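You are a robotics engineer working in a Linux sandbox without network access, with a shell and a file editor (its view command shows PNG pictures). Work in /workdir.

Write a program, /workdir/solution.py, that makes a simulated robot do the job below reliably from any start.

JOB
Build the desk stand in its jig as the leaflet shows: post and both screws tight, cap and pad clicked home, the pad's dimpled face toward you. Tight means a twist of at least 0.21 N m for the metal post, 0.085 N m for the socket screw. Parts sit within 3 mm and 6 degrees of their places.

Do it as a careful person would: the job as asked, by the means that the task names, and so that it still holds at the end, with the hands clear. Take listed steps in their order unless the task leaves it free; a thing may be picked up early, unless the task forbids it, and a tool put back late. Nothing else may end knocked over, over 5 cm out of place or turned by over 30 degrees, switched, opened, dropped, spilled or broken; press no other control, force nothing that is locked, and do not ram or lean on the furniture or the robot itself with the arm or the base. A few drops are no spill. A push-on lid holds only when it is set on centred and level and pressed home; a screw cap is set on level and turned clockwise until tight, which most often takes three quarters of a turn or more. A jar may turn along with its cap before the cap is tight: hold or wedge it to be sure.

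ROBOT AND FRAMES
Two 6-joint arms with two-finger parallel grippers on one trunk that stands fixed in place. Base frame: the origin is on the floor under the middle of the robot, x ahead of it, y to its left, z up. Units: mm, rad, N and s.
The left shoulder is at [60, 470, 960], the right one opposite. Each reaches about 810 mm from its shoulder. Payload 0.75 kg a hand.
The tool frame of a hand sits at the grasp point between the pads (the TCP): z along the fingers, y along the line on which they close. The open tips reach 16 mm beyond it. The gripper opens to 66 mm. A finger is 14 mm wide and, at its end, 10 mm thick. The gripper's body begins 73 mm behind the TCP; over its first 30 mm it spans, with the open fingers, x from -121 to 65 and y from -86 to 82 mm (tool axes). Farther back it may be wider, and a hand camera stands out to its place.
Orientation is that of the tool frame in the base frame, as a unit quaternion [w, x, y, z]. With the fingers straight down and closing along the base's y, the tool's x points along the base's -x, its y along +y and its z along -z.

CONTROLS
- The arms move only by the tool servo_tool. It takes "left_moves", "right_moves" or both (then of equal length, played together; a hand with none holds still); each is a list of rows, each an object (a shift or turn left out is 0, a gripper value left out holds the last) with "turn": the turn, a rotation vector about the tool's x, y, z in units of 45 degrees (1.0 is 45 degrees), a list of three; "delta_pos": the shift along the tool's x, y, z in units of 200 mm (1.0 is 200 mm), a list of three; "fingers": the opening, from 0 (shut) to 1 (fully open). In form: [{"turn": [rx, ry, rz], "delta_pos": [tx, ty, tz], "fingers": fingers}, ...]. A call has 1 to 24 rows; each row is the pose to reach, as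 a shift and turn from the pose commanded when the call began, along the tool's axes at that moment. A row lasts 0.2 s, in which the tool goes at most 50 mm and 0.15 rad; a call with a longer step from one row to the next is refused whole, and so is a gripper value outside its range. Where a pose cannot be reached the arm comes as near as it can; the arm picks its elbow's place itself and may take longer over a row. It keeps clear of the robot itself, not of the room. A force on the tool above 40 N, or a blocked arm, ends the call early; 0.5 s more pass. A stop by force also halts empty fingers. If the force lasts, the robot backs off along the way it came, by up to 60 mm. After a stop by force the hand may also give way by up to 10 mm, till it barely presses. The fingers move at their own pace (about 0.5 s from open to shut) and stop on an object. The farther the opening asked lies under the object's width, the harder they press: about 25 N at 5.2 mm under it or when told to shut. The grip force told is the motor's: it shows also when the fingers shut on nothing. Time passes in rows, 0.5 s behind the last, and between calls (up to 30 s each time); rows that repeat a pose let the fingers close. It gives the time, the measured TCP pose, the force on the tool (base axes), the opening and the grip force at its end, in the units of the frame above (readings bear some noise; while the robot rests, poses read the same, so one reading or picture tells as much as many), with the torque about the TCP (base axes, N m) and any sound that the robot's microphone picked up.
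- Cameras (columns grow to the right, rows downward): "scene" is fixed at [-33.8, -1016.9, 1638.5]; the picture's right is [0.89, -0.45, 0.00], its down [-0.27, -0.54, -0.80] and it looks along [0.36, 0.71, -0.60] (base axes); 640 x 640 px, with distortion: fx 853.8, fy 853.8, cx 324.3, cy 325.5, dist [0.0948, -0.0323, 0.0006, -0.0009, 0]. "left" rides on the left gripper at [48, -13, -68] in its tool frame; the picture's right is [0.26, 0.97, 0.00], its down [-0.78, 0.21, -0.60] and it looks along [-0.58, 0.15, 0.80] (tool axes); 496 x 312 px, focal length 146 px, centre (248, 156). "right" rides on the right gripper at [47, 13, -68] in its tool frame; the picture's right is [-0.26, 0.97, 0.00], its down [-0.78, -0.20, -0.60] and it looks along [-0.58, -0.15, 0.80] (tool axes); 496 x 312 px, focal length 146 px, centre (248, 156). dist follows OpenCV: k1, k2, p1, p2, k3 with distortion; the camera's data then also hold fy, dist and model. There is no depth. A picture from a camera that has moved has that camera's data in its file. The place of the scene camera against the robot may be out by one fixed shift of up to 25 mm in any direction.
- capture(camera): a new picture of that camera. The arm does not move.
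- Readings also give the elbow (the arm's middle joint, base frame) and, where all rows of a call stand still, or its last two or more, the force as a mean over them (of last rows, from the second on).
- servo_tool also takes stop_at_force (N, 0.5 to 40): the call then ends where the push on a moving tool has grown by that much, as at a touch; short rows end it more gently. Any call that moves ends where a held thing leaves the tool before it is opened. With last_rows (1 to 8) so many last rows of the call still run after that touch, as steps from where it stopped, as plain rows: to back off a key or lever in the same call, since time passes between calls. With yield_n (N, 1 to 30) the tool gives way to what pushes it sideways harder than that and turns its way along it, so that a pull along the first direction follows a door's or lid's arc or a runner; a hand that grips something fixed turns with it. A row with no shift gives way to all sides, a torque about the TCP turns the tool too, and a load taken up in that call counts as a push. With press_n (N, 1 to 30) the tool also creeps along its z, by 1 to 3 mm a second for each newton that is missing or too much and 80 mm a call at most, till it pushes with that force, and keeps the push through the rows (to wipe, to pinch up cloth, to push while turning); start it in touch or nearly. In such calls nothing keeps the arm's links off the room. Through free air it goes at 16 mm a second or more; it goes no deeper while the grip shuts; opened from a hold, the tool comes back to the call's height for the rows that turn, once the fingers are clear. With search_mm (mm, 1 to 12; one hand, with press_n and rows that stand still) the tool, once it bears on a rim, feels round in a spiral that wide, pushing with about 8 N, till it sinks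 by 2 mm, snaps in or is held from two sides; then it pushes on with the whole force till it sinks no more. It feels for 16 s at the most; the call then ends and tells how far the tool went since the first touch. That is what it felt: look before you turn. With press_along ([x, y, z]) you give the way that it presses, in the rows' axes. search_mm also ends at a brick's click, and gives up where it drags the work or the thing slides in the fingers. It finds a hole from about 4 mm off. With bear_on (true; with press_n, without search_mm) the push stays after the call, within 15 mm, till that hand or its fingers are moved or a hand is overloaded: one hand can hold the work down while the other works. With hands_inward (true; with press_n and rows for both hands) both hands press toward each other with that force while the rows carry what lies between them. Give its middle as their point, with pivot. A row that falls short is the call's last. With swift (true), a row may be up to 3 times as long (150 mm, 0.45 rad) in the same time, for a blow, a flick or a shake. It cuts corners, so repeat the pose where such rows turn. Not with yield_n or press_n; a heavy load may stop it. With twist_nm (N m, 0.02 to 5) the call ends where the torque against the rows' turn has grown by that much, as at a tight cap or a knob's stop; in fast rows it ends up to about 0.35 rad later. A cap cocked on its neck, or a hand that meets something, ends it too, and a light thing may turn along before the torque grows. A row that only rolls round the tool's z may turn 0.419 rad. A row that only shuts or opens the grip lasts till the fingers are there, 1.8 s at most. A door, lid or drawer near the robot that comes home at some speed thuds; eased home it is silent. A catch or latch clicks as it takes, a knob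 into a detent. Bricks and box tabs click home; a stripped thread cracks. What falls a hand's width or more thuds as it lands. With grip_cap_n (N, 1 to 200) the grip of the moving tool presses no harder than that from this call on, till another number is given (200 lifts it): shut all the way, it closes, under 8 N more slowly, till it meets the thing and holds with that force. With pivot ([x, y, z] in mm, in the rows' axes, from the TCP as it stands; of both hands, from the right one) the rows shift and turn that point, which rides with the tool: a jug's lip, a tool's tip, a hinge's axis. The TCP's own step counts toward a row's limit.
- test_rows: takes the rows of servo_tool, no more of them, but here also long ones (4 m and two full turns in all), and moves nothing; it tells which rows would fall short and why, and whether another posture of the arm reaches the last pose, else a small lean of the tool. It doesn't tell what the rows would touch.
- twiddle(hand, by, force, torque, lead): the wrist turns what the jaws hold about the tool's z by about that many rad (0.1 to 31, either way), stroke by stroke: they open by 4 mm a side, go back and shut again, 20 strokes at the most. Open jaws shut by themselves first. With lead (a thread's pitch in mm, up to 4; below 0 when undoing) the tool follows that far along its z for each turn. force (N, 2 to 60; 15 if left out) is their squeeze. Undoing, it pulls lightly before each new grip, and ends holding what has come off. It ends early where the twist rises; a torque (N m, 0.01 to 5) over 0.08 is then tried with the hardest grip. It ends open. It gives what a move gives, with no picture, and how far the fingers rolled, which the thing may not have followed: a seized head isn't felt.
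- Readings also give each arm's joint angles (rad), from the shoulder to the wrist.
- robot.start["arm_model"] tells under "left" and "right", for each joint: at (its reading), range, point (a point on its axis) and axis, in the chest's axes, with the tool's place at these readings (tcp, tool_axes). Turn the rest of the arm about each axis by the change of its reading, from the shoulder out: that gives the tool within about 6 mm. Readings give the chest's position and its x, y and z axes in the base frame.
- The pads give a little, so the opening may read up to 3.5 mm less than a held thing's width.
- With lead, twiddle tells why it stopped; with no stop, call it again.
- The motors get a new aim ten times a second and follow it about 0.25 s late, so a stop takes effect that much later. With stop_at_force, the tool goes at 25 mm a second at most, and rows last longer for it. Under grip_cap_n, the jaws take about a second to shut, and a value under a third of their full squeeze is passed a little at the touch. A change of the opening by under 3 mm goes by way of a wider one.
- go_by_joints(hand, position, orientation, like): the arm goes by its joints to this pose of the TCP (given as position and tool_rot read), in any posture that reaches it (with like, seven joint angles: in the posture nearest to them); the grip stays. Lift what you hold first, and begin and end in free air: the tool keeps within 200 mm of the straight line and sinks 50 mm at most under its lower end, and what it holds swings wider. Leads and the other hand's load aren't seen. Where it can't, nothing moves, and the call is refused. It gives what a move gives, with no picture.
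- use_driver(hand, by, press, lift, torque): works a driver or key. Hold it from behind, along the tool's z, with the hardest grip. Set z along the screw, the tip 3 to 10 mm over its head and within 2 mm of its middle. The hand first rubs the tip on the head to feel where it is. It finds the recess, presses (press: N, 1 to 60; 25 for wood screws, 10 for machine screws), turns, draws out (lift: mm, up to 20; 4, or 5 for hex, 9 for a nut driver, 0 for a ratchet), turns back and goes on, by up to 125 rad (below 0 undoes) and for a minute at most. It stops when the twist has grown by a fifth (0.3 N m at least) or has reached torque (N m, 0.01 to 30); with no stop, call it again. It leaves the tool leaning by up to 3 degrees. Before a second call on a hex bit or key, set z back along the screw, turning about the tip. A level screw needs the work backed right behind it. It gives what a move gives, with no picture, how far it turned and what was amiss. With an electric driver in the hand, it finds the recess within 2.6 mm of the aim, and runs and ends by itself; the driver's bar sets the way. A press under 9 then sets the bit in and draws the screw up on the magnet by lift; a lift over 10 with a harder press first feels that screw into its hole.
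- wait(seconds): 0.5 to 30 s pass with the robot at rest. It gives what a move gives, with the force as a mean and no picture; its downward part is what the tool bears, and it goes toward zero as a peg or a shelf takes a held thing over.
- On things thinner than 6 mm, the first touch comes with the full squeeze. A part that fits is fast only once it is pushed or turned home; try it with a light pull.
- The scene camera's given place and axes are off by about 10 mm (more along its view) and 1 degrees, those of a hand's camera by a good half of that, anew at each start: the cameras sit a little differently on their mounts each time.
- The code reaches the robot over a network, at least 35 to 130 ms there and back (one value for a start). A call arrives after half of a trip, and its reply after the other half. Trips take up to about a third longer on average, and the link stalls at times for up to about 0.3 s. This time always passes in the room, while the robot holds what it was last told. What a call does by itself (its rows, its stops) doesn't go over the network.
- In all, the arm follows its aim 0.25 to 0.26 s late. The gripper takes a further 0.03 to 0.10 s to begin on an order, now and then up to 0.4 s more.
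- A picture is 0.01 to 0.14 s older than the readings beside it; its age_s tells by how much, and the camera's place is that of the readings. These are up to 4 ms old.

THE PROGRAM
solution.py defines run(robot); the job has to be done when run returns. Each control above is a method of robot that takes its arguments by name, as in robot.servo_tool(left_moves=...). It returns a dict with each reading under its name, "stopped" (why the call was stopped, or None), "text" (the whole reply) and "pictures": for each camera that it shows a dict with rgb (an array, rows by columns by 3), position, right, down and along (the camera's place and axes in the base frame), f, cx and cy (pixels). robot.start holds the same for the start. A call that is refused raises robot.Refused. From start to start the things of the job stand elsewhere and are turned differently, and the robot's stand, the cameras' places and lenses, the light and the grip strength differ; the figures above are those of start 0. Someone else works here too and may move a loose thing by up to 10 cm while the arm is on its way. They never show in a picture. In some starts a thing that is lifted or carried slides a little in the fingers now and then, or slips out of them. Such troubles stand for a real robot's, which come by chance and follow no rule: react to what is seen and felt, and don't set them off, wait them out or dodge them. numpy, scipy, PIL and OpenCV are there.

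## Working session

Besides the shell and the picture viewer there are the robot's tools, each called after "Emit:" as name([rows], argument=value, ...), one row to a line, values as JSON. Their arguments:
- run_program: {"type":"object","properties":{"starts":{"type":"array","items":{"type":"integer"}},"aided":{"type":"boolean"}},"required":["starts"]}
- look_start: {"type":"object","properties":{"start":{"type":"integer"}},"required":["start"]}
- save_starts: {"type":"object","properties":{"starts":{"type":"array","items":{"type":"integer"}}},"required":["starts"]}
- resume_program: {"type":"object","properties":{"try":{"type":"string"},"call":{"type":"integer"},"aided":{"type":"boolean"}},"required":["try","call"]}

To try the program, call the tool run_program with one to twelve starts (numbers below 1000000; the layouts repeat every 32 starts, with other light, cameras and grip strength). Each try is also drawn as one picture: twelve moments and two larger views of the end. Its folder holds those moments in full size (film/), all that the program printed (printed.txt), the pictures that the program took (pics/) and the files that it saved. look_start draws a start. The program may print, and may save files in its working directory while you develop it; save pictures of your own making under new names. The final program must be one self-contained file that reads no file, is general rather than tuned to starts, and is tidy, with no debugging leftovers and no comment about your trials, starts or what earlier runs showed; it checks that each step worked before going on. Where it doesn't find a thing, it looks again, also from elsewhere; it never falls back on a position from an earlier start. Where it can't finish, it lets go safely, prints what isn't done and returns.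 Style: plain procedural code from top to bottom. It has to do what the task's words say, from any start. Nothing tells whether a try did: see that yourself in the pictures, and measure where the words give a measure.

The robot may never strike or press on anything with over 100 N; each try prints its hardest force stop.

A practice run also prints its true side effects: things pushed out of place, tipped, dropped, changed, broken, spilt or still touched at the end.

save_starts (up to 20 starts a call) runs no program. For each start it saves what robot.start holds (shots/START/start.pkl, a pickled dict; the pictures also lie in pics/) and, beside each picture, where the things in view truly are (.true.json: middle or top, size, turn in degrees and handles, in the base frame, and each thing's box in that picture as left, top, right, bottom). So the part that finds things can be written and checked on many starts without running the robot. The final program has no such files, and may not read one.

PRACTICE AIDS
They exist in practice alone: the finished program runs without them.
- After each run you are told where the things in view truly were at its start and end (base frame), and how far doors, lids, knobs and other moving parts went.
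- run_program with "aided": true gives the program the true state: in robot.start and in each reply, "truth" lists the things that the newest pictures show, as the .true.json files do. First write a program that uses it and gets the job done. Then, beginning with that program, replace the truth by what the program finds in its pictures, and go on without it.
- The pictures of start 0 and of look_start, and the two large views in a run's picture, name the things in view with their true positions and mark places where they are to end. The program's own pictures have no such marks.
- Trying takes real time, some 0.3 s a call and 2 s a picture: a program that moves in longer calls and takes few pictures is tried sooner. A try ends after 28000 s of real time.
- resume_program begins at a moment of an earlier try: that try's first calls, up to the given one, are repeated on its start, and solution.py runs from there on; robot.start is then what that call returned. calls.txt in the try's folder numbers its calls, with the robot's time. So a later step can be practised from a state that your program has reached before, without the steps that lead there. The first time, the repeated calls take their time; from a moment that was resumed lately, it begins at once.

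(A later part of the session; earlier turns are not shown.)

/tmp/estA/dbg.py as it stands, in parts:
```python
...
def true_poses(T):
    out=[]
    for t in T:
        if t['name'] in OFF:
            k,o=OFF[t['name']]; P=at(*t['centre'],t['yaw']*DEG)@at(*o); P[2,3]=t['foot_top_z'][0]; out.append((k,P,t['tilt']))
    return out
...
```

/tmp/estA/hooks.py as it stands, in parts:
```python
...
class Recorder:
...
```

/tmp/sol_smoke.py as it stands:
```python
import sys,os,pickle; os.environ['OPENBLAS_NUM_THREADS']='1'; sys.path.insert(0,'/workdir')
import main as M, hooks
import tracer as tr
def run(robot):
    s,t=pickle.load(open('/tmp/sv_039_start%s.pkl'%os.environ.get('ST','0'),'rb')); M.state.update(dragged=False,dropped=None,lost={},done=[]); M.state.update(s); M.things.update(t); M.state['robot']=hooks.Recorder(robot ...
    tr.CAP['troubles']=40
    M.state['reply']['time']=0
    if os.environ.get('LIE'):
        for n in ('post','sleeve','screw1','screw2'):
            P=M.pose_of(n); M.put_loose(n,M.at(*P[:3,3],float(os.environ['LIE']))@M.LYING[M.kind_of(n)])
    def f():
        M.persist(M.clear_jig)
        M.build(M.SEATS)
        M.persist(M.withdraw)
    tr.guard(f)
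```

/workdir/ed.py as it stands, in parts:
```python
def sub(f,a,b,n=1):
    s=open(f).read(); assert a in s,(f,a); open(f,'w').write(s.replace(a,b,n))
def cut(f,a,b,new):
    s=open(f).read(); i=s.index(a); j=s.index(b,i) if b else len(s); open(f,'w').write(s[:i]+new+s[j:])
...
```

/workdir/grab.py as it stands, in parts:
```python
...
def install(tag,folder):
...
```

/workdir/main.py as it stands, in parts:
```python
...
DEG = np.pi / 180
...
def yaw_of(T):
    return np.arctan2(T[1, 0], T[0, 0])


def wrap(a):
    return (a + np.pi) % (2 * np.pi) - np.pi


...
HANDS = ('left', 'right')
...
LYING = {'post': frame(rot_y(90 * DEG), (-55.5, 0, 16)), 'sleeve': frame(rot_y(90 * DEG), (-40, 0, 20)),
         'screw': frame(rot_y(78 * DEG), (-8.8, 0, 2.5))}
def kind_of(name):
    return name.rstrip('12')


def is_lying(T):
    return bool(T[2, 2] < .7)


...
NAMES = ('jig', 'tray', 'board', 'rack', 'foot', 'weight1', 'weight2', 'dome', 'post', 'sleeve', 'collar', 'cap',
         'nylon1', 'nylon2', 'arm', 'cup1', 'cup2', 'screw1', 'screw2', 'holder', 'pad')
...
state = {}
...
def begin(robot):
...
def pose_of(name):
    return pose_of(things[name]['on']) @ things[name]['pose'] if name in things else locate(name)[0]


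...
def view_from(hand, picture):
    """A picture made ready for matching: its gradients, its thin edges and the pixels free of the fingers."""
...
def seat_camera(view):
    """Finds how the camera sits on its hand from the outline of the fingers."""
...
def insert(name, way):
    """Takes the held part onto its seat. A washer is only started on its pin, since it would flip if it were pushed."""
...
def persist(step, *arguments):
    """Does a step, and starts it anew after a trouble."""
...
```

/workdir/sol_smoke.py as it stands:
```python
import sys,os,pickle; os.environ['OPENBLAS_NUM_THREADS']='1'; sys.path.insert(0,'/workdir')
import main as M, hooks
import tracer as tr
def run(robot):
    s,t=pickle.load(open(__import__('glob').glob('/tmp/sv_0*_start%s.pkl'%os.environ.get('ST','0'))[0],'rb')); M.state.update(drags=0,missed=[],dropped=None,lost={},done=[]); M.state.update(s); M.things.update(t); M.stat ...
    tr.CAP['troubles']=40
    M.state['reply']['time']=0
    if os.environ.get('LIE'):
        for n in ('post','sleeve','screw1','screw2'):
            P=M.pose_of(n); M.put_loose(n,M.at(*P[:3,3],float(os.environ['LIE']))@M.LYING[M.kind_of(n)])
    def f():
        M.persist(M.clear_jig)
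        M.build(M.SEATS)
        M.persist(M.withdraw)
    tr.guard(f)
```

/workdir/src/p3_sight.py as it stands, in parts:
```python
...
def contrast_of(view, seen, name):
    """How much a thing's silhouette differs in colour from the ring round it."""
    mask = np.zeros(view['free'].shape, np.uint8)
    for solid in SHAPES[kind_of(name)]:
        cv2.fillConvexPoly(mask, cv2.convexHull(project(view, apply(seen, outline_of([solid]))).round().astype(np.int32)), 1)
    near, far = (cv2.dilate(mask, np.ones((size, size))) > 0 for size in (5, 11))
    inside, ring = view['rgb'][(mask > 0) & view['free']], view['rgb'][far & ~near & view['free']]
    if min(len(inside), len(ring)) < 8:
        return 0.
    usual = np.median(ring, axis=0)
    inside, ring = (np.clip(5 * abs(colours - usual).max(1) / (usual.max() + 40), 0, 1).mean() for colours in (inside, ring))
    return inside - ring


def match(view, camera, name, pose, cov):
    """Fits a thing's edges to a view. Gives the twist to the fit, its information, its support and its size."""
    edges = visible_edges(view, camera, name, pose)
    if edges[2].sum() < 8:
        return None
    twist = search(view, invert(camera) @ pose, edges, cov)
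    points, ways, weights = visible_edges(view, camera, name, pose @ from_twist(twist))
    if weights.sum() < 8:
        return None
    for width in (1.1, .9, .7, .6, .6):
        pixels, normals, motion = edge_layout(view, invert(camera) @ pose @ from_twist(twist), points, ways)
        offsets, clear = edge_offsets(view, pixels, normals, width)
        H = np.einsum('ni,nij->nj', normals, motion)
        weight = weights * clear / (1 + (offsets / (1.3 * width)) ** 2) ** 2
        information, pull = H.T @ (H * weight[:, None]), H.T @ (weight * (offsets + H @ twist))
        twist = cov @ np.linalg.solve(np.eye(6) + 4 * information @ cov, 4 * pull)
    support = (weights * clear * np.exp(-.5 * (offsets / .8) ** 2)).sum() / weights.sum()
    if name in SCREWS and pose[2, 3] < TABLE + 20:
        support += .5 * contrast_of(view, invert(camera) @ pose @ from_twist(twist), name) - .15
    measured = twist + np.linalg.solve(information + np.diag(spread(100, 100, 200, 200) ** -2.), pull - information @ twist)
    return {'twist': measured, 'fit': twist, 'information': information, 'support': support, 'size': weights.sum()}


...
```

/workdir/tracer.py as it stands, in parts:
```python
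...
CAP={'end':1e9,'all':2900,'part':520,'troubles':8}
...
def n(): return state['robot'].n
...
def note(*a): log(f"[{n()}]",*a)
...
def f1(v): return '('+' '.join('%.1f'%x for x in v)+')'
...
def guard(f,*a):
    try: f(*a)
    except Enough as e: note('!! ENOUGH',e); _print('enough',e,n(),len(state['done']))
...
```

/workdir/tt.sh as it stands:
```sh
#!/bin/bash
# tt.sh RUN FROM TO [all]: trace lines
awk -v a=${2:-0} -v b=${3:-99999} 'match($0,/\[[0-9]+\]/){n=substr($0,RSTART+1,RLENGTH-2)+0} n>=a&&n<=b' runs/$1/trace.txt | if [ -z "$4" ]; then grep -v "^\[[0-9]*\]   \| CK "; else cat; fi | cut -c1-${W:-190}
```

```bash
cd /workdir; cat > e51.py <<'EOF'
from ed import *
sub(v,'''"""How much a thing's silhouette differs in colour from the ring round it."""''','''"""How much a thing's silhouette differs from all colours that are common in the ring round it."""''')
cut(v,"    inside, ring = view['rgb'][(mask > 0)","def match(","""    inside, ring = (view['rgb'][where & view['free']].astype(np.int16) for where in (mask > 0, far & ~near))
    if min(len(inside), len(ring)) < 8:
        return 0.
    gaps = [np.percentile(abs(colours[:, None] - ring[::len(ring) // 150 + 1]).max(2), 25, axis=1) for colours in (inside, ring)]
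    inner, outer = (np.clip(5 * gap / (np.median(ring, axis=0).max() + 40), 0, 1).mean() for gap in gaps)
    return inner - outer


""")
EOF
python e51.py; python build.py; cat sol_full.py sol_short.py hooks.py dbg.py | head -150
```

```text
import sys,os; os.environ['OPENBLAS_NUM_THREADS']='1'; sys.path.insert(0,'/workdir')
import main as M, hooks
import tracer as tr
def run(robot):
    tr.guard(M.run,hooks.Recorder(robot))
import sys,os,resource; os.environ['OPENBLAS_NUM_THREADS']='1'; sys.path.insert(0,'/workdir')
import main as M, hooks, numpy as np
import tracer as tr
from main import state,things,HANDS,DEG
def nylon(name,v):
    M.SQUEEZE['nylon']=(3,6,10)[v%3]; M.GRIPS['nylon'][0]=(0,(-7,-3)[v//3],24,M.ALL_ROUND,0); M.grips_of.cache_clear()
    spot=M.free_spots(name)[2]
    way=M.cheapest(name,[dict(M.best_way(name,M.efforts(name,M.resting(name)),M.efforts(name,M.raised(s,10))),spot=M.raised(s,7 if v<3 else 3)) for s in M.free_spots(name)])
    M.approach(name,way); M.pick(name,way); a=tr.true(name); g=M.gap_of(way['hand']); F=state['reply'][way['hand']+'_gripper_force']
    M.travel(way['hand'],M.within_reach(way['hand'],M.raised(way['spot'],25)@M.at(yaw=way['turn'])@M.invert(things[name]['pose']))); M.look_at_load(way['hand']); tr.shot('nylon')
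    tr.note('NYLON',M.SQUEEZE['nylon'],M.GRIPS['nylon'][0][1],'tilt',round(np.arccos(-way['grip'][2,2])/DEG),'gap',g,'F',F,a,'|',tr.true(name),'%.2f'%tr.last['s'])
    M.set_down(name,way); M.put_loose(name,M.grounded(name,M.pose_of(name))); M.look(way['hand'],name)
def flat(name):
    M.SQUEEZE['nylon']=6
    way=M.cheapest(name,[M.best_way(name,M.efforts(name,M.resting(name)))])
    M.approach(name,way); M.pick(name,way); tr.note('FLAT',tr.true(name),M.gap_of(way['hand'])); M.set_down(name,state['origin'])
def drop(name):
    M.lose(name,False); M.find_again(name)
    way=M.cheapest(name,[M.best_way(name,M.efforts(name,M.resting(name)))]); h=way['hand']
    M.approach(name,way); M.pick(name,way)
    T=M.pose_of(h); s=-1 if T[2,2]>-.9 else 1
    M.move(h,M.within_reach(h,M.raised(T,-12)@M.frame(M.rot_y(s*.4)))); M.set_gap(h,40); M.lose(name,True); M.open_and_rise(h,40)
def raising(name):
    for _ in range(3):
        M.take(name,aside=True)
        if not M.is_lying(M.pose_of(name)): break
    M.lose(name,False); M.find_again(name); tr.note('RAISED',M.is_lying(M.pose_of(name)),tr.true(name))
def attempt(f,*a):
    tr.CAP['end']=min(state['reply']['time']+330,800)
    try: f(*a)
    except (RuntimeError,state['robot'].Refused) as e:
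        tr.note('!! FAIL',f.__name__,e); print(f.__name__,e)
        try: M.back_off()
        except RuntimeError: pass
def run(robot):
    S=int(os.getcwd().split('start')[-1]) if 'start' in os.getcwd() else 0
    def f():
        R=hooks.Recorder(robot); M.begin(R)
        for hand in HANDS: M.seat_camera(M.view_from(hand,robot.start['pictures'][hand]))
        if 'start' in os.getcwd(): M.persist(M.survey)
        else:
            import pickle; s,t=pickle.load(open('/tmp/sv_039_start0.pkl','rb')); state.update(s); things.update(t); state['reply']['time']=0
        tr.note('RSS',resource.getrusage(0).ru_maxrss/1000)
        for k in (0,1): attempt(nylon,'nylon%d'%(k+1),(2*S+k)%6)
        if S%3==0 and 'nylon2' in things: attempt(flat,'nylon2')
        attempt(drop,'screw1'); attempt(raising,'screw1')
    tr.guard(f)
"""dev only: records calls, replays them offline"""
import pickle, os, json, cv2, numpy as np
from PIL import Image
class Refused(Exception): pass
class Recorder:
    def __init__(s,robot,first=0):
        s.robot=robot; s.start=robot.start; s.Refused=robot.Refused; s.n=first; s.file=open('log.pkl','wb'); s.truth=robot.start.get('truth')
        s.dump('start',{},robot.start)
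    def dump(s,name,k,r):
        if r is not None:
            r=dict(r)
            if r.get('pictures') and name!='start': r['pictures']={c:dict(p,rgb=None,png=cv2.imencode('.png',p['rgb'],[cv2.IMWRITE_PNG_COMPRESSION,1])[1]) for c,p in r['pictures'].items()}
        pickle.dump((s.n,name,k,r),s.file); s.file.flush()
    def __getattr__(s,name):
        def call(**k):
            s.n+=1
            try: r=getattr(s.robot,name)(**k)
            except s.Refused as e:
                s.dump(name,k,{'refused':str(e)}); raise
            if r.get('truth'): s.truth=r['truth']
            s.dump(name,k,r); return r
        return call
def read_log(folder):
    out=[]
    with open(folder+'/log.pkl','rb') as f:
        while True:
            try: out.append(pickle.load(f))
            except EOFError: return out
def with_rgb(folder,n,r):
    r=dict(r)
    if r.get('pictures'):
        r['pictures']={c:(p if p['rgb'] is not None else dict(p,rgb=cv2.imdecode(p['png'],1))) for c,p in r['pictures'].items()}
    return r
class Diverged(BaseException): pass
class Replay:
    Refused=Refused
    def __init__(s,folder,after=None):
        s.folder=folder; s.log=read_log(folder); s.start=s.log[0][3]; s.i=0; s.n=s.log[0][0]; s.truth=s.start.get('truth')
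        if after is not None: s.i=[l[0] for l in s.log].index(after); s.n=after
    def __getattr__(s,name):
        def call(**k):
            s.i+=1
            if s.i>=len(s.log) or s.log[s.i][1]!=name: raise Diverged(s.n)
            s.n,_,_,r=s.log[s.i]
            if 'refused' in r: raise Refused(r['refused'])
            if r.get('truth'): s.truth=r['truth']
            return with_rgb(s.folder,s.n,r)
        return call
import numpy as np, cv2, pickle, copy, time
import main as M
from main import *
from dev import sheet, truth, load
np.set_printoptions(suppress=True,precision=2,linewidth=170)
OFF={'foot plate':('foot',(0,6,-26)),'base dome':('dome',(0,0,-16.5)),'grip sleeve':('sleeve',(0,0,-40)),'metal post':('post',(0,0,-55.5)),'arm collar':('collar',(-20.5,0,-15.25)),'swivel arm':('arm',(-44.5,0,-16)),'pad holder':('holder',(-17,0,-16)),'post cap':('cap',(0,0,-7.5)),'sample charging pad':('pad',(0,0,-61.5)),'steel weight':('weight',(0,0,-3)),'nylon washer':('nylon',(0,0,-1)),'brass cup washer':('cup',(0,0,-2.75)),'socket screw':('screw',(0,0,-9))}
def true_poses(T):
    out=[]
    for t in T:
        if t['name'] in OFF:
            k,o=OFF[t['name']]; P=at(*t['centre'],t['yaw']*DEG)@at(*o); P[2,3]=t['foot_top_z'][0]; out.append((k,P,t['tilt']))
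    return out
def overlay(view,names=None,S=3,crop=None,extra=()):
    im=cv2.resize((255*(view['rgb']/255)**.7).astype(np.uint8),None,fx=S,fy=S,interpolation=cv2.INTER_CUBIC)
    cam=locate_camera(view['hand'])[0]
    for n,T in [(n,pose_of(n)) for n in (names or list(things)) if n in things]+list(extra):
        P=visible_edges(view,cam,n,T)[0]
        for u in (project(view,apply(invert(cam)@T,P))+.5)*S-.5: cv2.circle(im,(int(u[0]*8),int(u[1]*8)),7,(255,0,0),-1,cv2.LINE_AA,3)
    c,_=cv2.findContours((~view['free']).astype(np.uint8),cv2.RETR_LIST,cv2.CHAIN_APPROX_NONE)
    for k in c: cv2.polylines(im,[k*S+S//2],True,(0,80,255),1)
    return im if crop is None else im[crop[1]*S:crop[3]*S,crop[0]*S:crop[2]*S]
class Fake:
    def __init__(s,start): s.start=start
```

```bash
cd /workdir; cat > sol_survey.py <<'EOF'
import sys,os; os.environ['OPENBLAS_NUM_THREADS']='1'; sys.path.insert(0,'/workdir')
import main as M, hooks, numpy as np, dbg
import tracer as tr, grab
from main import state,things,HANDS,DEG
grab.install('s','.')
TR={}
g=M.snapshot
def snap(hand):
    v=g(hand)
    for k,P,t in dbg.true_poses(state['robot'].truth or []): TR[k,int(P[0,3]//10),int(P[1,3]//10)]=P
    return v
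M.snapshot=snap
def run(robot):
    def f():
        M.begin(hooks.Recorder(robot))
        for hand in HANDS: M.seat_camera(M.view_from(hand,robot.start['pictures'][hand]))
        tr.CAP['troubles']=2
        M.persist(M.survey); bad=[]
        for name in M.NAMES[4:]:
            if name not in things: bad.append(name+' missing'); continue
            E=M.pose_of(name); c=[P for k,P in TR.items() if k[0]==M.kind_of(name)]
            if not c: bad.append(name+'?'); continue
            P=min(c,key=lambda P:np.linalg.norm(P[:3,3]-E[:3,3])); d=E[:3,3]-P[:3,3]; a=M.wrap(M.yaw_of(E)-M.yaw_of(P))/DEG*(M.kind_of(name) not in M.ROUND)
            if np.hypot(*d[:2])>14 or abs(d[2])>3.5 or abs(a)>10 or M.is_lying(E): bad.append('%s%s %.0f'%(name,tr.f1(d),a)+' LYING'*M.is_lying(E))
        tr.note('SURVEY',tr.n(),bad); print('SURVEY',tr.n(),bad)
        M.persist(M.clear_jig)
    tr.guard(f)
EOF
cp sol_smoke.py solution.py; ST=12 timeout 200 python smoke.py 5000 1500 2>&1 | tail -5; cp sol_survey.py solution.py; cp main.py m055.py
```

```text
  File "/workdir/main.py", line 1633, in plan_carry
    taking += 8 * sum(abs(closing_lines(name) @ line) > .9 for other, line in state['failed'] if other == name)
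                                                                              ~~~~~^^^^^^^^^^
KeyError: 'failed'
 1 s
```

```bash
cd /workdir; cat sol_smoke.py | head -20; sed -i 's/missed=\[\]/failed=[]/' sol_smoke.py t27.py smoke.py; grep -n "failed\|missed" sol_smoke.py t27.py smoke.py | head
```

```text
import sys,os,pickle; os.environ['OPENBLAS_NUM_THREADS']='1'; sys.path.insert(0,'/workdir')
import main as M, hooks
import tracer as tr
def run(robot):
    s,t=pickle.load(open(__import__('glob').glob('/tmp/sv_0*_start%s.pkl'%os.environ.get('ST','0'))[0],'rb')); M.state.update(drags=0,missed=[],dropped=None,lost={},done=[]); M.state.update(s); M.things.update(t); M.state['robot']=hooks.Recorder(robot,0)
    tr.CAP['troubles']=40
    M.state['reply']['time']=0
    if os.environ.get('LIE'):
        for n in ('post','sleeve','screw1','screw2'):
            P=M.pose_of(n); M.put_loose(n,M.at(*P[:3,3],float(os.environ['LIE']))@M.LYING[M.kind_of(n)])
    def f():
        M.persist(M.clear_jig)
        M.build(M.SEATS)
        M.persist(M.withdraw)
    tr.guard(f)
sol_smoke.py:5:    s,t=pickle.load(open(__import__('glob').glob('/tmp/sv_0*_start%s.pkl'%os.environ.get('ST','0'))[0],'rb')); M.state.update(drags=0,failed=[],dropped=None,lost={},done=[]); M.state.update(s); M.things.update(t); M.state['robot']=hooks.Recorder(robot,0)
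```

```bash
cd /workdir; cp sol_smoke.py solution.py; ST=12 timeout 200 python smoke.py 5000 1500 2>&1 | tail -5; cp sol_survey.py solution.py
```

```text
[812] DRAGGED 1  
 47 s
```

Emit:
run_program(starts=[96,97,98,99,100,101,102,103,113,115,106], aided=true)

```text
start 96: the program ran to its end; ended at 146 s after 61 calls; force stops 0; side effects: none; picture: runs/055_start96/film.png
truly, at the start (base frame, mm): foot plate middle [363.0, 71.0, 776.0], turned 0.0 degrees; steel weight middle [525.0, 226.0, 769.0], turned -91.0 degrees; steel weight middle [522.0, 131.0, 769.0], turned -91.0 degrees; base dome middle [404.0, 213.0, 766.0], turned 24.0 degrees; grip sleeve middle [627.0, 192.0, 790.0], turned 33.0 degrees; arm collar middle [376.0, -308.0, 765.0], turned -114.0 degrees; swivel arm middle [553.0, -270.0, 766.0], turned 162.0 degrees; nylon washer middle [558.0, 54.0, 767.0], turned -90.0 degrees; brass cup washer middle [558.0, -32.0, 769.0], turned -90.0 degrees; nylon washer middle [558.0, 11.0, 767.0], turned -90.0 degrees; brass cup washer middle [558.0, -75.0, 769.0], turned -90.0 degrees; metal post middle [445.0, 314.0, 805.0], turned 137.0 degrees; post cap middle [432.0, -410.0, 757.0], turned -170.0 degrees; sample charging pad middle [585.0, -443.0, 820.0], turned -91.0 degrees; socket screw middle [596.0, 127.0, 759.0], turned -139.0 degrees; socket screw middle [497.0, 27.0, 759.0], turned -169.0 degrees
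truly, at the end (base frame, mm): foot plate middle [363.0, 71.0, 776.0], turned 0.0 degrees; steel weight middle [525.0, 226.0, 769.0], turned -91.0 degrees; steel weight middle [522.0, 131.0, 769.0], turned -91.0 degrees; base dome middle [404.0, 213.0, 766.0], turned 24.0 degrees; grip sleeve middle [627.0, 192.0, 790.0], turned 33.0 degrees; arm collar middle [376.0, -308.0, 765.0], turned -114.0 degrees; swivel arm middle [553.0, -270.0, 766.0], turned 162.0 degrees; nylon washer middle [558.0, 54.0, 767.0], turned -90.0 degrees; brass cup washer middle [558.0, -32.0, 769.0], turned -90.0 degrees; nylon washer middle [558.0, 11.0, 767.0], turned -90.0 degrees; brass cup washer middle [558.0, -75.0, 769.0], turned -90.0 degrees; metal post middle [445.0, 314.0, 805.0], turned 137.0 degrees; post cap middle [432.0, -410.0, 757.0], turned -170.0 degrees; sample charging pad middle [585.0, -443.0, 820.0], turned -91.0 degrees; socket screw middle [596.0, 127.0, 759.0], turned -139.0 degrees; socket screw middle [497.0, 27.0, 759.0], turned -169.0 degrees
SURVEY 61 []

start 97: the program ran to its end; ended at 156 s after 64 calls; force stops 0; side effects: none; picture: runs/055_start97/film.png
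truly, at the start (base frame, mm): foot plate middle [339.0, 169.0, 776.0], turned -68.0 degrees; steel weight middle [465.0, 275.0, 769.0], turned -90.0 degrees; steel weight middle [465.0, 180.0, 769.0], turned -90.0 degrees; base dome middle [330.0, 329.0, 766.0], turned -5.0 degrees; grip sleeve middle [551.0, 328.0, 790.0], turned -49.0 degrees; arm collar middle [641.0, -362.0, 765.0], turned 5.0 degrees; swivel arm middle [343.0, -348.0, 766.0], turned -75.0 degrees; pad holder middle [349.0, -254.0, 766.0], turned 178.0 degrees; nylon washer middle [528.0, 54.0, 767.0], turned -98.0 degrees; brass cup washer middle [516.0, -31.0, 769.0], turned -98.0 degrees; nylon washer middle [522.0, 11.0, 767.0], turned -98.0 degrees; brass cup washer middle [510.0, -74.0, 769.0], turned -98.0 degrees; metal post middle [456.0, 114.0, 805.0], turned -79.0 degrees; post cap middle [309.0, -455.0, 757.0], turned -96.0 degrees; sample charging pad middle [550.0, -345.0, 820.0], turned -90.0 degrees; socket screw middle [524.0, -226.0, 759.0], turned -45.0 degrees
truly, at the end (base frame, mm): foot plate middle [339.0, 169.0, 776.0], turned -68.0 degrees; steel weight middle [465.0, 275.0, 769.0], turned -90.0 degrees; steel weight middle [465.0, 180.0, 769.0], turned -90.0 degrees; base dome middle [330.0, 329.0, 766.0], turned -5.0 degrees; grip sleeve middle [551.0, 328.0, 790.0], turned -49.0 degrees; arm collar middle [641.0, -362.0, 765.0], turned 5.0 degrees; swivel arm middle [343.0, -348.0, 766.0], turned -75.0 degrees; pad holder middle [349.0, -254.0, 766.0], turned 178.0 degrees; nylon washer middle [528.0, 54.0, 767.0], turned -98.0 degrees; brass cup washer middle [516.0, -31.0, 769.0], turned -98.0 degrees; nylon washer middle [522.0, 11.0, 767.0], turned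 -98.0 degrees; brass cup washer middle [510.0, -74.0, 769.0], turned -98.0 degrees; metal post middle [456.0, 114.0, 805.0], turned -79.0 degrees; post cap middle [309.0, -455.0, 757.0], turned -96.0 degrees; sample charging pad middle [550.0, -345.0, 820.0], turned -90.0 degrees; socket screw middle [524.0, -226.0, 759.0], turned -45.0 degrees
SURVEY 64 []

start 98: the program ran to its end; ended at 200 s after 93 calls; force stops 0; side effects: none; picture: runs/055_start98/film.png
truly, at the start (base frame, mm): foot plate middle [341.0, 238.0, 776.0], turned 0.0 degrees; steel weight middle [465.0, 325.0, 769.0], turned -90.0 degrees; steel weight middle [465.0, 230.0, 769.0], turned -90.0 degrees; base dome middle [326.0, 367.0, 766.0], turned -160.0 degrees; grip sleeve middle [658.0, 308.0, 790.0], turned 169.0 degrees; arm collar middle [292.0, -222.0, 765.0], turned -48.0 degrees; swivel arm middle [379.0, -274.0, 766.0], turned -106.0 degrees; pad holder middle [318.0, -407.0, 766.0], turned -24.0 degrees; nylon washer middle [507.0, 136.0, 767.0], turned -86.0 degrees; brass cup washer middle [514.0, 51.0, 769.0], turned -86.0 degrees; nylon washer middle [511.0, 94.0, 767.0], turned -86.0 degrees; brass cup washer middle [517.0, 8.0, 769.0], turned -86.0 degrees; metal post middle [595.0, 266.0, 805.0], turned 74.0 degrees; post cap middle [298.0, -320.0, 757.0], turned -35.0 degrees; sample charging pad middle [523.0, -266.0, 820.0], turned -91.0 degrees; socket screw middle [345.0, 21.0, 767.0], turned -142.0 degrees
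truly, at the end (base frame, mm): foot plate middle [341.0, 238.0, 776.0], turned 0.0 degrees; steel weight middle [465.0, 325.0, 769.0], turned -90.0 degrees; steel weight middle [465.0, 230.0, 769.0], turned -90.0 degrees; base dome middle [326.0, 367.0, 766.0], turned -160.0 degrees; grip sleeve middle [658.0, 308.0, 790.0], turned 169.0 degrees; arm collar middle [292.0, -222.0, 765.0], turned -48.0 degrees; swivel arm middle [379.0, -274.0, 766.0], turned -106.0 degrees; pad holder middle [318.0, -407.0, 766.0], turned -24.0 degrees; nylon washer middle [507.0, 136.0, 767.0], turned -86.0 degrees; brass cup washer middle [514.0, 51.0, 769.0], turned -86.0 degrees; nylon washer middle [511.0, 94.0, 767.0], turned -86.0 degrees; brass cup washer middle [517.0, 8.0, 769.0], turned -86.0 degrees; metal post middle [595.0, 266.0, 805.0], turned 74.0 degrees; post cap middle [298.0, -320.0, 757.0], turned -35.0 degrees; sample charging pad middle [523.0, -266.0, 820.0], turned -91.0 degrees; socket screw middle [279.0, 145.0, 759.0], turned -127.0 degrees
SURVEY 61 ['screw1(102.8 -126.7 -8.0) 0']

start 99: the program ran to its end; ended at 152 s after 61 calls; force stops 0; side effects: none; picture: runs/055_start99/film.png
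truly, at the start (base frame, mm): foot plate middle [317.0, 70.0, 776.0], turned -61.0 degrees; steel weight middle [478.0, 196.0, 769.0], turned -88.0 degrees; steel weight middle [481.0, 101.0, 769.0], turned -88.0 degrees; base dome middle [362.0, 226.0, 766.0], turned 138.0 degrees; grip sleeve middle [666.0, 180.0, 790.0], turned -136.0 degrees; arm collar middle [296.0, -354.0, 765.0], turned -107.0 degrees; swivel arm middle [279.0, -94.0, 766.0], turned 77.0 degrees; pad holder middle [324.0, -482.0, 766.0], turned -161.0 degrees; nylon washer middle [543.0, -61.0, 767.0], turned -95.0 degrees; brass cup washer middle [535.0, -147.0, 769.0], turned -95.0 degrees; nylon washer middle [539.0, -104.0, 767.0], turned -95.0 degrees; brass cup washer middle [531.0, -189.0, 769.0], turned -95.0 degrees; metal post middle [561.0, 263.0, 805.0], turned 8.0 degrees; post cap middle [394.0, -341.0, 757.0], turned -92.0 degrees; sample charging pad middle [551.0, -434.0, 820.0], turned -89.0 degrees; socket screw middle [566.0, 106.0, 759.0], turned -64.0 degrees
truly, at the end (base frame, mm): foot plate middle [317.0, 70.0, 776.0], turned -61.0 degrees; steel weight middle [478.0, 196.0, 769.0], turned -88.0 degrees; steel weight middle [481.0, 101.0, 769.0], turned -88.0 degrees; base dome middle [362.0, 226.0, 766.0], turned 138.0 degrees; grip sleeve middle [666.0, 180.0, 790.0], turned -136.0 degrees; arm collar middle [296.0, -354.0, 765.0], turned -107.0 degrees; swivel arm middle [279.0, -94.0, 766.0], turned 77.0 degrees; pad holder middle [324.0, -482.0, 766.0], turned -161.0 degrees; brass cup washer middle [535.0, -147.0, 769.0], turned -95.0 degrees; nylon washer middle [539.0, -104.0, 767.0], turned -95.0 degrees; brass cup washer middle [531.0, -189.0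, 769.0], turned -95.0 degrees; metal post middle [561.0, 263.0, 805.0], turned 8.0 degrees; post cap middle [394.0, -341.0, 757.0], turned -92.0 degrees; sample charging pad middle [551.0, -434.0, 820.0], turned -89.0 degrees; socket screw middle [566.0, 106.0, 759.0], turned -64.0 degrees; weight board middle [480.0, 149.0, 761.0], turned -88.0 degrees
SURVEY 61 ['screw1(-109.9 -159.8 -0.0) 0']

start 100: the program ran to its end; ended at 216 s after 104 calls; force stops 0; side effects: none; picture: runs/055_start100/film.png
truly, at the start (base frame, mm): foot plate middle [353.0, 133.0, 776.0], turned -74.0 degrees; steel weight middle [465.0, 225.0, 769.0], turned -90.0 degrees; steel weight middle [465.0, 130.0, 769.0], turned -90.0 degrees; base dome middle [299.0, 303.0, 766.0], turned 90.0 degrees; grip sleeve middle [546.0, 228.0, 790.0], turned 110.0 degrees; arm collar middle [281.0, -232.0, 765.0], turned 91.0 degrees; swivel arm middle [355.0, -373.0, 766.0], turned -76.0 degrees; pad holder middle [451.0, -173.0, 766.0], turned 96.0 degrees; nylon washer middle [538.0, 52.0, 767.0], turned -90.0 degrees; brass cup washer middle [537.0, -34.0, 769.0], turned -90.0 degrees; nylon washer middle [538.0, 9.0, 767.0], turned -90.0 degrees; brass cup washer middle [537.0, -77.0, 769.0], turned -90.0 degrees; metal post middle [607.0, 216.0, 805.0], turned -1.0 degrees; post cap middle [374.0, -493.0, 757.0], turned 37.0 degrees; sample charging pad middle [541.0, -437.0, 820.0], turned -87.0 degrees; socket screw middle [350.0, -9.0, 767.0], turned -101.0 degrees
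truly, at the end (base frame, mm): foot plate middle [353.0, 133.0, 776.0], turned -74.0 degrees; steel weight middle [465.0, 225.0, 769.0], turned -90.0 degrees; steel weight middle [465.0, 130.0, 769.0], turned -90.0 degrees; base dome middle [299.0, 303.0, 766.0], turned 90.0 degrees; grip sleeve middle [546.0, 228.0, 790.0], turned 110.0 degrees; arm collar middle [281.0, -232.0, 765.0], turned 91.0 degrees; swivel arm middle [355.0, -373.0, 766.0], turned -76.0 degrees; pad holder middle [451.0, -173.0, 766.0], turned 96.0 degrees; nylon washer middle [538.0, 52.0, 767.0], turned -90.0 degrees; brass cup washer middle [537.0, -34.0, 769.0], turned -90.0 degrees; nylon washer middle [538.0, 9.0, 767.0], turned -90.0 degrees; brass cup washer middle [537.0, -77.0, 769.0], turned -90.0 degrees; metal post middle [607.0, 216.0, 805.0], turned -1.0 degrees; post cap middle [374.0, -493.0, 757.0], turned 37.0 degrees; sample charging pad middle [541.0, -437.0, 820.0], turned -87.0 degrees; socket screw middle [272.0, -429.0, 754.0], turned -42.0 degrees
SURVEY 62 []

start 101: the program ran to its end; ended at 259 s after 101 calls; force stops 0; side effects: none; picture: runs/055_start101/film.png
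truly, at the start (base frame, mm): foot plate middle [373.0, 106.0, 776.0], turned -140.0 degrees; steel weight middle [503.0, 237.0, 769.0], turned -81.0 degrees; steel weight middle [518.0, 143.0, 769.0], turned -81.0 degrees; base dome middle [397.0, 277.0, 766.0], turned -178.0 degrees; grip sleeve middle [545.0, 329.0, 790.0], turned -69.0 degrees; arm collar middle [334.0, -340.0, 765.0], turned 72.0 degrees; swivel arm middle [280.0, -37.0, 766.0], turned 77.0 degrees; pad holder middle [611.0, -439.0, 766.0], turned 56.0 degrees; nylon washer middle [524.0, 54.0, 767.0], turned -89.0 degrees; brass cup washer middle [526.0, -31.0, 769.0], turned -89.0 degrees; nylon washer middle [525.0, 11.0, 767.0], turned -89.0 degrees; brass cup washer middle [527.0, -74.0, 769.0], turned -89.0 degrees; metal post middle [448.0, -11.0, 805.0], turned -169.0 degrees; post cap middle [362.0, -499.0, 757.0], turned -129.0 degrees; sample charging pad middle [515.0, -427.0, 820.0], turned -79.0 degrees; socket screw middle [607.0, 134.0, 759.0], turned 12.0 degrees
truly, at the end (base frame, mm): foot plate middle [373.0, 106.0, 776.0], turned -140.0 degrees; steel weight middle [503.0, 237.0, 769.0], turned -81.0 degrees; steel weight middle [518.0, 143.0, 769.0], turned -81.0 degrees; base dome middle [397.0, 277.0, 766.0], turned -178.0 degrees; grip sleeve middle [545.0, 329.0, 790.0], turned -69.0 degrees; arm collar middle [334.0, -340.0, 765.0], turned 72.0 degrees; swivel arm middle [280.0, -37.0, 766.0], turned 77.0 degrees; pad holder middle [611.0, -439.0, 766.0], turned 56.0 degrees; nylon washer middle [524.0, 54.0, 767.0], turned -89.0 degrees; brass cup washer middle [526.0, -31.0, 769.0], turned -89.0 degrees; nylon washer middle [525.0, 11.0, 767.0], turned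 -89.0 degrees; brass cup washer middle [527.0, -74.0, 769.0], turned -89.0 degrees; metal post middle [448.0, -11.0, 805.0], turned -169.0 degrees; post cap middle [362.0, -499.0, 757.0], turned -129.0 degrees; sample charging pad middle [515.0, -427.0, 820.0], turned -79.0 degrees; socket screw middle [634.0, 113.0, 754.0], turned 62.0 degrees
SURVEY 101 ['screw2 missing']

start 102: the program ran to its end; ended at 204 s after 103 calls; force stops 0; side effects: none; picture: runs/055_start102/film.png
truly, at the start (base frame, mm): foot plate middle [386.0, 150.0, 776.0], turned 108.0 degrees; steel weight middle [515.0, 225.0, 769.0], turned -90.0 degrees; steel weight middle [515.0, 130.0, 769.0], turned -90.0 degrees; base dome middle [396.0, 295.0, 766.0], turned -10.0 degrees; grip sleeve middle [634.0, 235.0, 790.0], turned 101.0 degrees; arm collar middle [385.0, -343.0, 765.0], turned 3.0 degrees; swivel arm middle [403.0, -501.0, 766.0], turned 9.0 degrees; pad holder middle [535.0, -287.0, 766.0], turned 94.0 degrees; nylon washer middle [545.0, 58.0, 767.0], turned -88.0 degrees; brass cup washer middle [547.0, -28.0, 769.0], turned -88.0 degrees; nylon washer middle [546.0, 15.0, 767.0], turned -88.0 degrees; brass cup washer middle [548.0, -71.0, 769.0], turned -88.0 degrees; metal post middle [641.0, 171.0, 805.0], turned -132.0 degrees; post cap middle [336.0, -417.0, 757.0], turned 24.0 degrees; sample charging pad middle [601.0, -436.0, 820.0], turned -85.0 degrees; socket screw middle [533.0, -233.0, 759.0], turned 78.0 degrees
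truly, at the end (base frame, mm): foot plate middle [386.0, 150.0, 776.0], turned 108.0 degrees; steel weight middle [515.0, 225.0, 769.0], turned -90.0 degrees; steel weight middle [515.0, 130.0, 769.0], turned -90.0 degrees; base dome middle [396.0, 295.0, 766.0], turned -10.0 degrees; grip sleeve middle [634.0, 235.0, 790.0], turned 101.0 degrees; arm collar middle [385.0, -343.0, 765.0], turned 3.0 degrees; swivel arm middle [403.0, -501.0, 766.0], turned 9.0 degrees; pad holder middle [535.0, -287.0, 766.0], turned 94.0 degrees; nylon washer middle [545.0, 58.0, 767.0], turned -88.0 degrees; brass cup washer middle [547.0, -28.0, 769.0], turned -88.0 degrees; nylon washer middle [546.0, 15.0, 767.0], turned -88.0 degrees; brass cup washer middle [548.0, -71.0, 769.0], turned -88.0 degrees; metal post middle [641.0, 171.0, 805.0], turned -132.0 degrees; post cap middle [336.0, -417.0, 757.0], turned 24.0 degrees; sample charging pad middle [601.0, -436.0, 820.0], turned -85.0 degrees; socket screw middle [533.0, -233.0, 759.0], turned 78.0 degrees
SURVEY 61 ['screw2(-109.7 169.0 8.0) -0', 'pad(9.3 10.6 0.2) 2']

start 103: the program ran to its end; ended at 142 s after 60 calls; force stops 0; side effects: none; picture: runs/055_start103/film.png
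truly, at the start (base frame, mm): foot plate middle [389.0, 122.0, 776.0], turned -66.0 degrees; steel weight middle [515.0, 225.0, 769.0], turned -90.0 degrees; steel weight middle [515.0, 130.0, 769.0], turned -90.0 degrees; base dome middle [393.0, 259.0, 766.0], turned 74.0 degrees; grip sleeve middle [678.0, 235.0, 790.0], turned 163.0 degrees; arm collar middle [365.0, -419.0, 765.0], turned 81.0 degrees; swivel arm middle [432.0, -322.0, 766.0], turned -82.0 degrees; pad holder middle [563.0, -254.0, 766.0], turned -105.0 degrees; nylon washer middle [546.0, 36.0, 767.0], turned -89.0 degrees; brass cup washer middle [547.0, -50.0, 769.0], turned -89.0 degrees; nylon washer middle [546.0, -7.0, 767.0], turned -89.0 degrees; brass cup washer middle [548.0, -93.0, 769.0], turned -89.0 degrees; metal post middle [605.0, 235.0, 805.0], turned 22.0 degrees; post cap middle [371.0, -295.0, 757.0], turned 18.0 degrees; sample charging pad middle [579.0, -420.0, 820.0], turned -87.0 degrees; socket screw middle [577.0, -147.0, 765.0], turned 74.0 degrees
truly, at the end (base frame, mm): foot plate middle [389.0, 122.0, 776.0], turned -66.0 degrees; steel weight middle [515.0, 225.0, 769.0], turned -90.0 degrees; steel weight middle [515.0, 130.0, 769.0], turned -90.0 degrees; base dome middle [393.0, 259.0, 766.0], turned 74.0 degrees; grip sleeve middle [678.0, 235.0, 790.0], turned 163.0 degrees; arm collar middle [365.0, -419.0, 765.0], turned 81.0 degrees; swivel arm middle [432.0, -322.0, 766.0], turned -82.0 degrees; pad holder middle [563.0, -254.0, 766.0], turned -105.0 degrees; nylon washer middle [546.0, 36.0, 767.0], turned -89.0 degrees; brass cup washer middle [547.0, -50.0, 769.0], turned -89.0 degrees; nylon washer middle [546.0, -7.0, 767.0], turned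 -89.0 degrees; brass cup washer middle [548.0, -93.0, 769.0], turned -89.0 degrees; metal post middle [605.0, 235.0, 805.0], turned 22.0 degrees; post cap middle [371.0, -295.0, 757.0], turned 18.0 degrees; sample charging pad middle [579.0, -420.0, 820.0], turned -87.0 degrees; socket screw middle [472.0, -4.0, 767.0], turned 137.0 degrees
SURVEY 60 []

start 113: the program ran to its end; ended at 154 s after 63 calls; force stops 0; side effects: none; picture: runs/055_start113/film.png
truly, at the start (base frame, mm): foot plate middle [369.0, 82.0, 776.0], turned -176.0 degrees; steel weight middle [519.0, 196.0, 769.0], turned -88.0 degrees; steel weight middle [522.0, 101.0, 769.0], turned -88.0 degrees; base dome middle [386.0, 212.0, 766.0], turned 173.0 degrees; grip sleeve middle [616.0, 188.0, 790.0], turned 170.0 degrees; arm collar middle [324.0, -362.0, 765.0], turned 49.0 degrees; swivel arm middle [450.0, -306.0, 766.0], turned -161.0 degrees; pad holder middle [391.0, -499.0, 766.0], turned 116.0 degrees; nylon washer middle [546.0, 0.0, 767.0], turned -91.0 degrees; brass cup washer middle [545.0, -86.0, 769.0], turned -91.0 degrees; nylon washer middle [546.0, -43.0, 767.0], turned -91.0 degrees; brass cup washer middle [544.0, -129.0, 769.0], turned -91.0 degrees; metal post middle [440.0, -11.0, 805.0], turned 29.0 degrees; post cap middle [308.0, -523.0, 757.0], turned -68.0 degrees; sample charging pad middle [541.0, -454.0, 820.0], turned -95.0 degrees; socket screw middle [299.0, 59.0, 759.0], turned 126.0 degrees
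truly, at the end (base frame, mm): foot plate middle [369.0, 82.0, 776.0], turned -176.0 degrees; steel weight middle [519.0, 196.0, 769.0], turned -88.0 degrees; steel weight middle [522.0, 101.0, 769.0], turned -88.0 degrees; base dome middle [386.0, 212.0, 766.0], turned 173.0 degrees; grip sleeve middle [616.0, 188.0, 790.0], turned 170.0 degrees; arm collar middle [324.0, -362.0, 765.0], turned 49.0 degrees; swivel arm middle [450.0, -306.0, 766.0], turned -161.0 degrees; pad holder middle [391.0, -499.0, 766.0], turned 116.0 degrees; nylon washer middle [546.0, 0.0, 767.0], turned -91.0 degrees; brass cup washer middle [545.0, -86.0, 769.0], turned -91.0 degrees; nylon washer middle [546.0, -43.0, 767.0], turned -91.0 degrees; brass cup washer middle [544.0, -129.0, 769.0], turned -91.0 degrees; metal post middle [440.0, -11.0, 805.0], turned 29.0 degrees; post cap middle [308.0, -523.0, 757.0], turned -68.0 degrees; sample charging pad middle [541.0, -454.0, 820.0], turned -95.0 degrees; socket screw middle [299.0, 59.0, 759.0], turned 126.0 degrees
SURVEY 63 ['screw2(4.6 -315.3 8.0) -0']

start 115: the program ran to its end; ended at 225 s after 103 calls; force stops 0; side effects: none; picture: runs/055_start115/film.png
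truly, at the start (base frame, mm): foot plate middle [331.0, 141.0, 776.0], turned 92.0 degrees; steel weight middle [442.0, 209.0, 769.0], turned -80.0 degrees; steel weight middle [459.0, 116.0, 769.0], turned -80.0 degrees; base dome middle [662.0, 180.0, 766.0], turned 92.0 degrees; grip sleeve middle [557.0, 161.0, 790.0], turned -9.0 degrees; arm collar middle [518.0, -290.0, 765.0], turned -118.0 degrees; swivel arm middle [288.0, -380.0, 766.0], turned -89.0 degrees; pad holder middle [414.0, -507.0, 766.0], turned -96.0 degrees; nylon washer middle [531.0, 30.0, 767.0], turned -86.0 degrees; brass cup washer middle [538.0, -56.0, 769.0], turned -86.0 degrees; nylon washer middle [535.0, -13.0, 767.0], turned -86.0 degrees; brass cup washer middle [541.0, -99.0, 769.0], turned -86.0 degrees; metal post middle [279.0, -110.0, 805.0], turned 163.0 degrees; post cap middle [393.0, -386.0, 757.0], turned -11.0 degrees; sample charging pad middle [550.0, -445.0, 820.0], turned -90.0 degrees; socket screw middle [332.0, -90.0, 767.0], turned 77.0 degrees
truly, at the end (base frame, mm): foot plate middle [331.0, 141.0, 776.0], turned 92.0 degrees; steel weight middle [442.0, 209.0, 769.0], turned -80.0 degrees; steel weight middle [459.0, 116.0, 769.0], turned -80.0 degrees; base dome middle [662.0, 180.0, 766.0], turned 92.0 degrees; grip sleeve middle [557.0, 161.0, 790.0], turned -9.0 degrees; arm collar middle [518.0, -290.0, 765.0], turned -118.0 degrees; swivel arm middle [288.0, -380.0, 766.0], turned -89.0 degrees; pad holder middle [414.0, -507.0, 766.0], turned -96.0 degrees; nylon washer middle [531.0, 30.0, 767.0], turned -86.0 degrees; brass cup washer middle [538.0, -56.0, 769.0], turned -86.0 degrees; nylon washer middle [535.0, -13.0, 767.0], turned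 -86.0 degrees; brass cup washer middle [541.0, -99.0, 769.0], turned -86.0 degrees; metal post middle [279.0, -110.0, 805.0], turned 163.0 degrees; post cap middle [393.0, -386.0, 757.0], turned -11.0 degrees; sample charging pad middle [550.0, -445.0, 820.0], turned -90.0 degrees; socket screw middle [272.0, 70.0, 759.0], turned 2.0 degrees
SURVEY 70 ['screw2(238.3 -50.3 -2.0) -0']

start 106: the program ran to its end; ended at 279 s after 124 calls; force stops 1, the hardest at 40 N; side effects: none; picture: runs/055_start106/film.png
truly, at the start (base frame, mm): foot plate middle [405.0, 108.0, 776.0], turned -74.0 degrees; steel weight middle [522.0, 235.0, 769.0], turned -86.0 degrees; steel weight middle [528.0, 140.0, 769.0], turned -86.0 degrees; base dome middle [404.0, 269.0, 766.0], turned -99.0 degrees; grip sleeve middle [652.0, 262.0, 790.0], turned 140.0 degrees; arm collar middle [351.0, -291.0, 765.0], turned -36.0 degrees; swivel arm middle [445.0, -382.0, 766.0], turned -93.0 degrees; pad holder middle [574.0, -255.0, 766.0], turned -166.0 degrees; nylon washer middle [572.0, 58.0, 767.0], turned -97.0 degrees; brass cup washer middle [561.0, -27.0, 769.0], turned -97.0 degrees; nylon washer middle [567.0, 16.0, 767.0], turned -97.0 degrees; brass cup washer middle [556.0, -70.0, 769.0], turned -97.0 degrees; metal post middle [611.0, 174.0, 805.0], turned -154.0 degrees; post cap middle [369.0, -484.0, 757.0], turned 93.0 degrees; sample charging pad middle [587.0, -409.0, 820.0], turned -93.0 degrees; socket screw middle [321.0, 28.0, 759.0], turned 26.0 degrees
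truly, at the end (base frame, mm): foot plate middle [405.0, 108.0, 776.0], turned -74.0 degrees; steel weight middle [522.0, 235.0, 769.0], turned -86.0 degrees; steel weight middle [528.0, 140.0, 769.0], turned -86.0 degrees; base dome middle [404.0, 269.0, 766.0], turned -99.0 degrees; grip sleeve middle [652.0, 262.0, 790.0], turned 140.0 degrees; arm collar middle [351.0, -291.0, 765.0], turned -36.0 degrees; swivel arm middle [445.0, -382.0, 766.0], turned -93.0 degrees; pad holder middle [574.0, -255.0, 766.0], turned -166.0 degrees; nylon washer middle [572.0, 58.0, 767.0], turned -97.0 degrees; brass cup washer middle [561.0, -27.0, 769.0], turned -97.0 degrees; nylon washer middle [567.0, 16.0, 767.0], turned -97.0 degrees; brass cup washer middle [556.0, -70.0, 769.0], turned -97.0 degrees; metal post middle [611.0, 174.0, 805.0], turned -154.0 degrees; post cap middle [369.0, -484.0, 757.0], turned 93.0 degrees; sample charging pad middle [587.0, -409.0, 820.0], turned -93.0 degrees; socket screw middle [317.0, -75.0, 759.0], turned 156.0 degrees
SURVEY 64 []
[75] Trouble: an arm was stopped
```

```bash
cd /workdir; for s in 96 97 98 99 100 101 102 103 113 115 106; do echo "== $s"; grep "seen_close" runs/055_start$s/trace.txt | awk '{printf "%s %s %s %s %s %s | %s .. %s\n",$1,$3,$4,$5,$6,$7,$8,$0}' | python -c "
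import sys,re
for l in sys.stdin:
    l=l.split('..',1)[1]; m=re.match(r' (\[\d+\]) seen_close (\S+) (\S+) (\[.*?\]) ([-\d ]+)(.*)',l); b=m[5].split(); print(' ',m[1],m[3][0],m[4],b[0],max(map(int,b[:-1])),b[-1],m[6][:60].strip())"; done; ./tt.sh 055_start106 60 130 all | cut -c1-200 | head -40
```

```text
== 96
  [57] T [498.  24. 750.] 64 64 63 est[498  25 750] err(-98.1 -102.3 0.0) tilt 0
  [61] T [598. 126. 750.] 54 54 53 est[599 125 750] err(2.8 -1.6 -0.0) tilt 0
== 97
  [59] T [264.  40. 750.] 74 74 74 est[265  40 750] err(-0.6 0.0 0.0) tilt 0
  [64] T [ 520. -232.  750.] 71 71 71 est[ 520 -232  750] err(-3.9 -5.8 -0.0) tilt 0
== 98
  [56] T [ 448. -106.  750.] 66 66 68 est[ 448 -106  750] err(102.8 -126.6 -8.0) tilt 0
  [61] T [346.  26. 758.] 64 64 64 est[345  26 758] err(-0.4 5.5 0.0) tilt 0
  [65] T [345.  26. 758.] 62 63 64 est[344  26 758] err(-1.1 5.4 -0.0) tilt 0
== 99
  [56] T [456. -54. 750.] 66 66 66 est[456 -54 750] err(-109.9 -159.8 -0.0) tilt 0
  [61] T [566. 108. 750.] 69 69 68 est[566 108 750] err(-0.3 1.8 -0.0) tilt 0
== 100
  [56] T [346.  -8. 758.] 59 59 59 est[346  -8 758] err(-4.2 1.0 0.0) tilt 0
  [62] T [556. 138. 750.] 63 63 63 est[557 137 750] err(206.9 146.3 -8.0) tilt 0
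  [67] T [346.  -8. 758.] 56 56 57 est[346  -8 758] err(-4.5 0.6 0.0) tilt 0
== 101
  [56] T [ 502. -250.  750.] 67 67 67 est[ 502 -250  750] err(-105.3 -384.5 -0.0) tilt 0
  [62] F [610. 132. 750.] -14 5 -14 
  [66] F [548. 114. 756.] 10 22 15 
  [70] F [498. 106. 756.] 11 23 21 
  [74] F [468. 256. 750.] 9 30 31 
  [79] F [496.  62. 756.] -1 8 9 
  [85] F [ 422. -246.  750.] 21 49 5 
  [90] F [308. -30. 758.] 32 34 31 
  [96] F [ 516. -342.  756.] -6 25 25 
  [101] F [ 506. -412.  756.] 19 19 3 
== 102
  [57] T [ 538. -224.  750.] 55 55 55 est[ 538 -224  750] err(4.8 9.2 -0.0) tilt 0
  [61] T [424. -64. 758.] 59 59 59 est[423 -64 758] err(-109.7 169.0 8.0) tilt 0
  [65] T [423. -64. 758.] 52 52 52 est[423 -64 758] err(-110.3 168.8 8.0) tilt 0
== 103
  [56] T [ 572. -146.  756.] 49 49 49 est[ 572 -147  756] err(99.5 -142.7 -2.0) tilt 0
  [60] T [466.  -4. 758.] 50 50 48 est[467  -3 758] err(-5.0 0.7 -0.0) tilt 0
== 113
  [57] T [296.  64. 750.] 71 71 72 est[296  63 750] err(-3.0 3.7 -0.0) tilt 0
  [63] T [ 304. -256.  758.] 54 54 55 est[ 304 -256  758] err(4.6 -315.3 8.0) tilt 0
== 115
  [56] T [334. -84. 758.] 55 55 55 est[334 -85 758] err(2.1 5.2 0.0) tilt 0
  [64] F [310. -28. 750.] 18 44 19 
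  [70] T [ 570. -140.  756.] 47 47 48 est[ 570 -140  756] err(238.3 -50.3 -2.0) tilt 0
  [74] T [334. -85. 758.] 55 55 55 est[334 -86 758] err(2.0 4.2 0.0) tilt 0
== 106
  [57] T [320.  32. 750.] 71 71 72 est[320  32 750] err(-0.5 3.9 -0.0) tilt 0
  [64] T [ 446. -186.  758.] 65 65 66 est[ 446 -186  758] err(124.8 -213.7 8.0) tilt 0
  [74] T [ 446. -186.  758.] 67 67 66 est[ 446 -186  758] err(124.7 -213.7 8.0) tilt 0
  [91] T [ 446. -186.  758.] 65 65 65 est[ 446 -186  758] err(124.6 -213.6 8.0) tilt 0
[64]   look r 
[64] seen_close screw2 True [ 446. -186.  758.] 65 65 38 25 40 57 41 17 22 17 22 50 37 20 66  est[ 446 -186  758] err(124.8 -213.7 8.0) tilt 0
[64] CK survey 155 348
[64] SURVEY 64 []
[69]   look l 
[74]   look r 
[74] seen_close screw2 True [ 446. -186.  758.] 67 67 34 26 40 33 44 17 22 17 23 34 35 20 66  est[ 446 -186  758] err(124.7 -213.7 8.0) tilt 0
[74] find_again screw2   est[ 446 -186  758] err(124.7 -213.7 8.0) tilt 0
[74] PLAN screw2 right cost 13.0 tilt 55 w 9.6  relay [320. 195.]
[75] order servo_tool RuntimeError('an arm was stopped') None
[75] !! Trouble: an arm was stopped
[86]   look l 
[91]   look r 
[91] seen_close screw2 True [ 446. -186.  758.] 65 65 39 27 40 50 48 18 32 18 10 30 33 20 65  est[ 446 -186  758] err(124.6 -213.6 8.0) tilt 0
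[91] find_again screw2   est[ 446 -186  758] err(124.6 -213.6 8.0) tilt 0
[91] PLAN screw2 right cost 15.0 tilt 36 w 9.6  relay [320. -75.]
[94]   look r screw2:0.74
[96]   look r board:0.20 screw2:0.60
[96] approach screw2 True 0.60 est[ 446 -187  758] err(-0.3 3.5 -0.0) tilt 0
[98]   look r board:0.12 screw2:0.63
[107]   settle 3 (-0.1 0.1 0.4) trim (-1.4 0.5 1.1) stretch 585
[108] grasp screw2 right gap 8.5 F 20.6
[110]   look r screw2:0.73 in(-8.0 -0.1 24.9) lean(-0.0 0.1) 
[110] pick screw2   gap 8.5 est[ 447 -187  784] err(0.3 4.2 -0.7) tilt 1
[113]   look r screw2:0.69 in(-7.7 -0.2 24.9) lean(0.2 0.0) 
[117]   settle 1 (-1.4 2.0 0.3) trim (-0.2 -1.2 0.8) stretch 541
s6:3.1 s3:-0.0 [124]   look r screw2:0.83
[124] set_down screw2   est[318 -73 750] err(0.8 2.2 -0.0) tilt 0
[124] CK clear_jig 279 442
```

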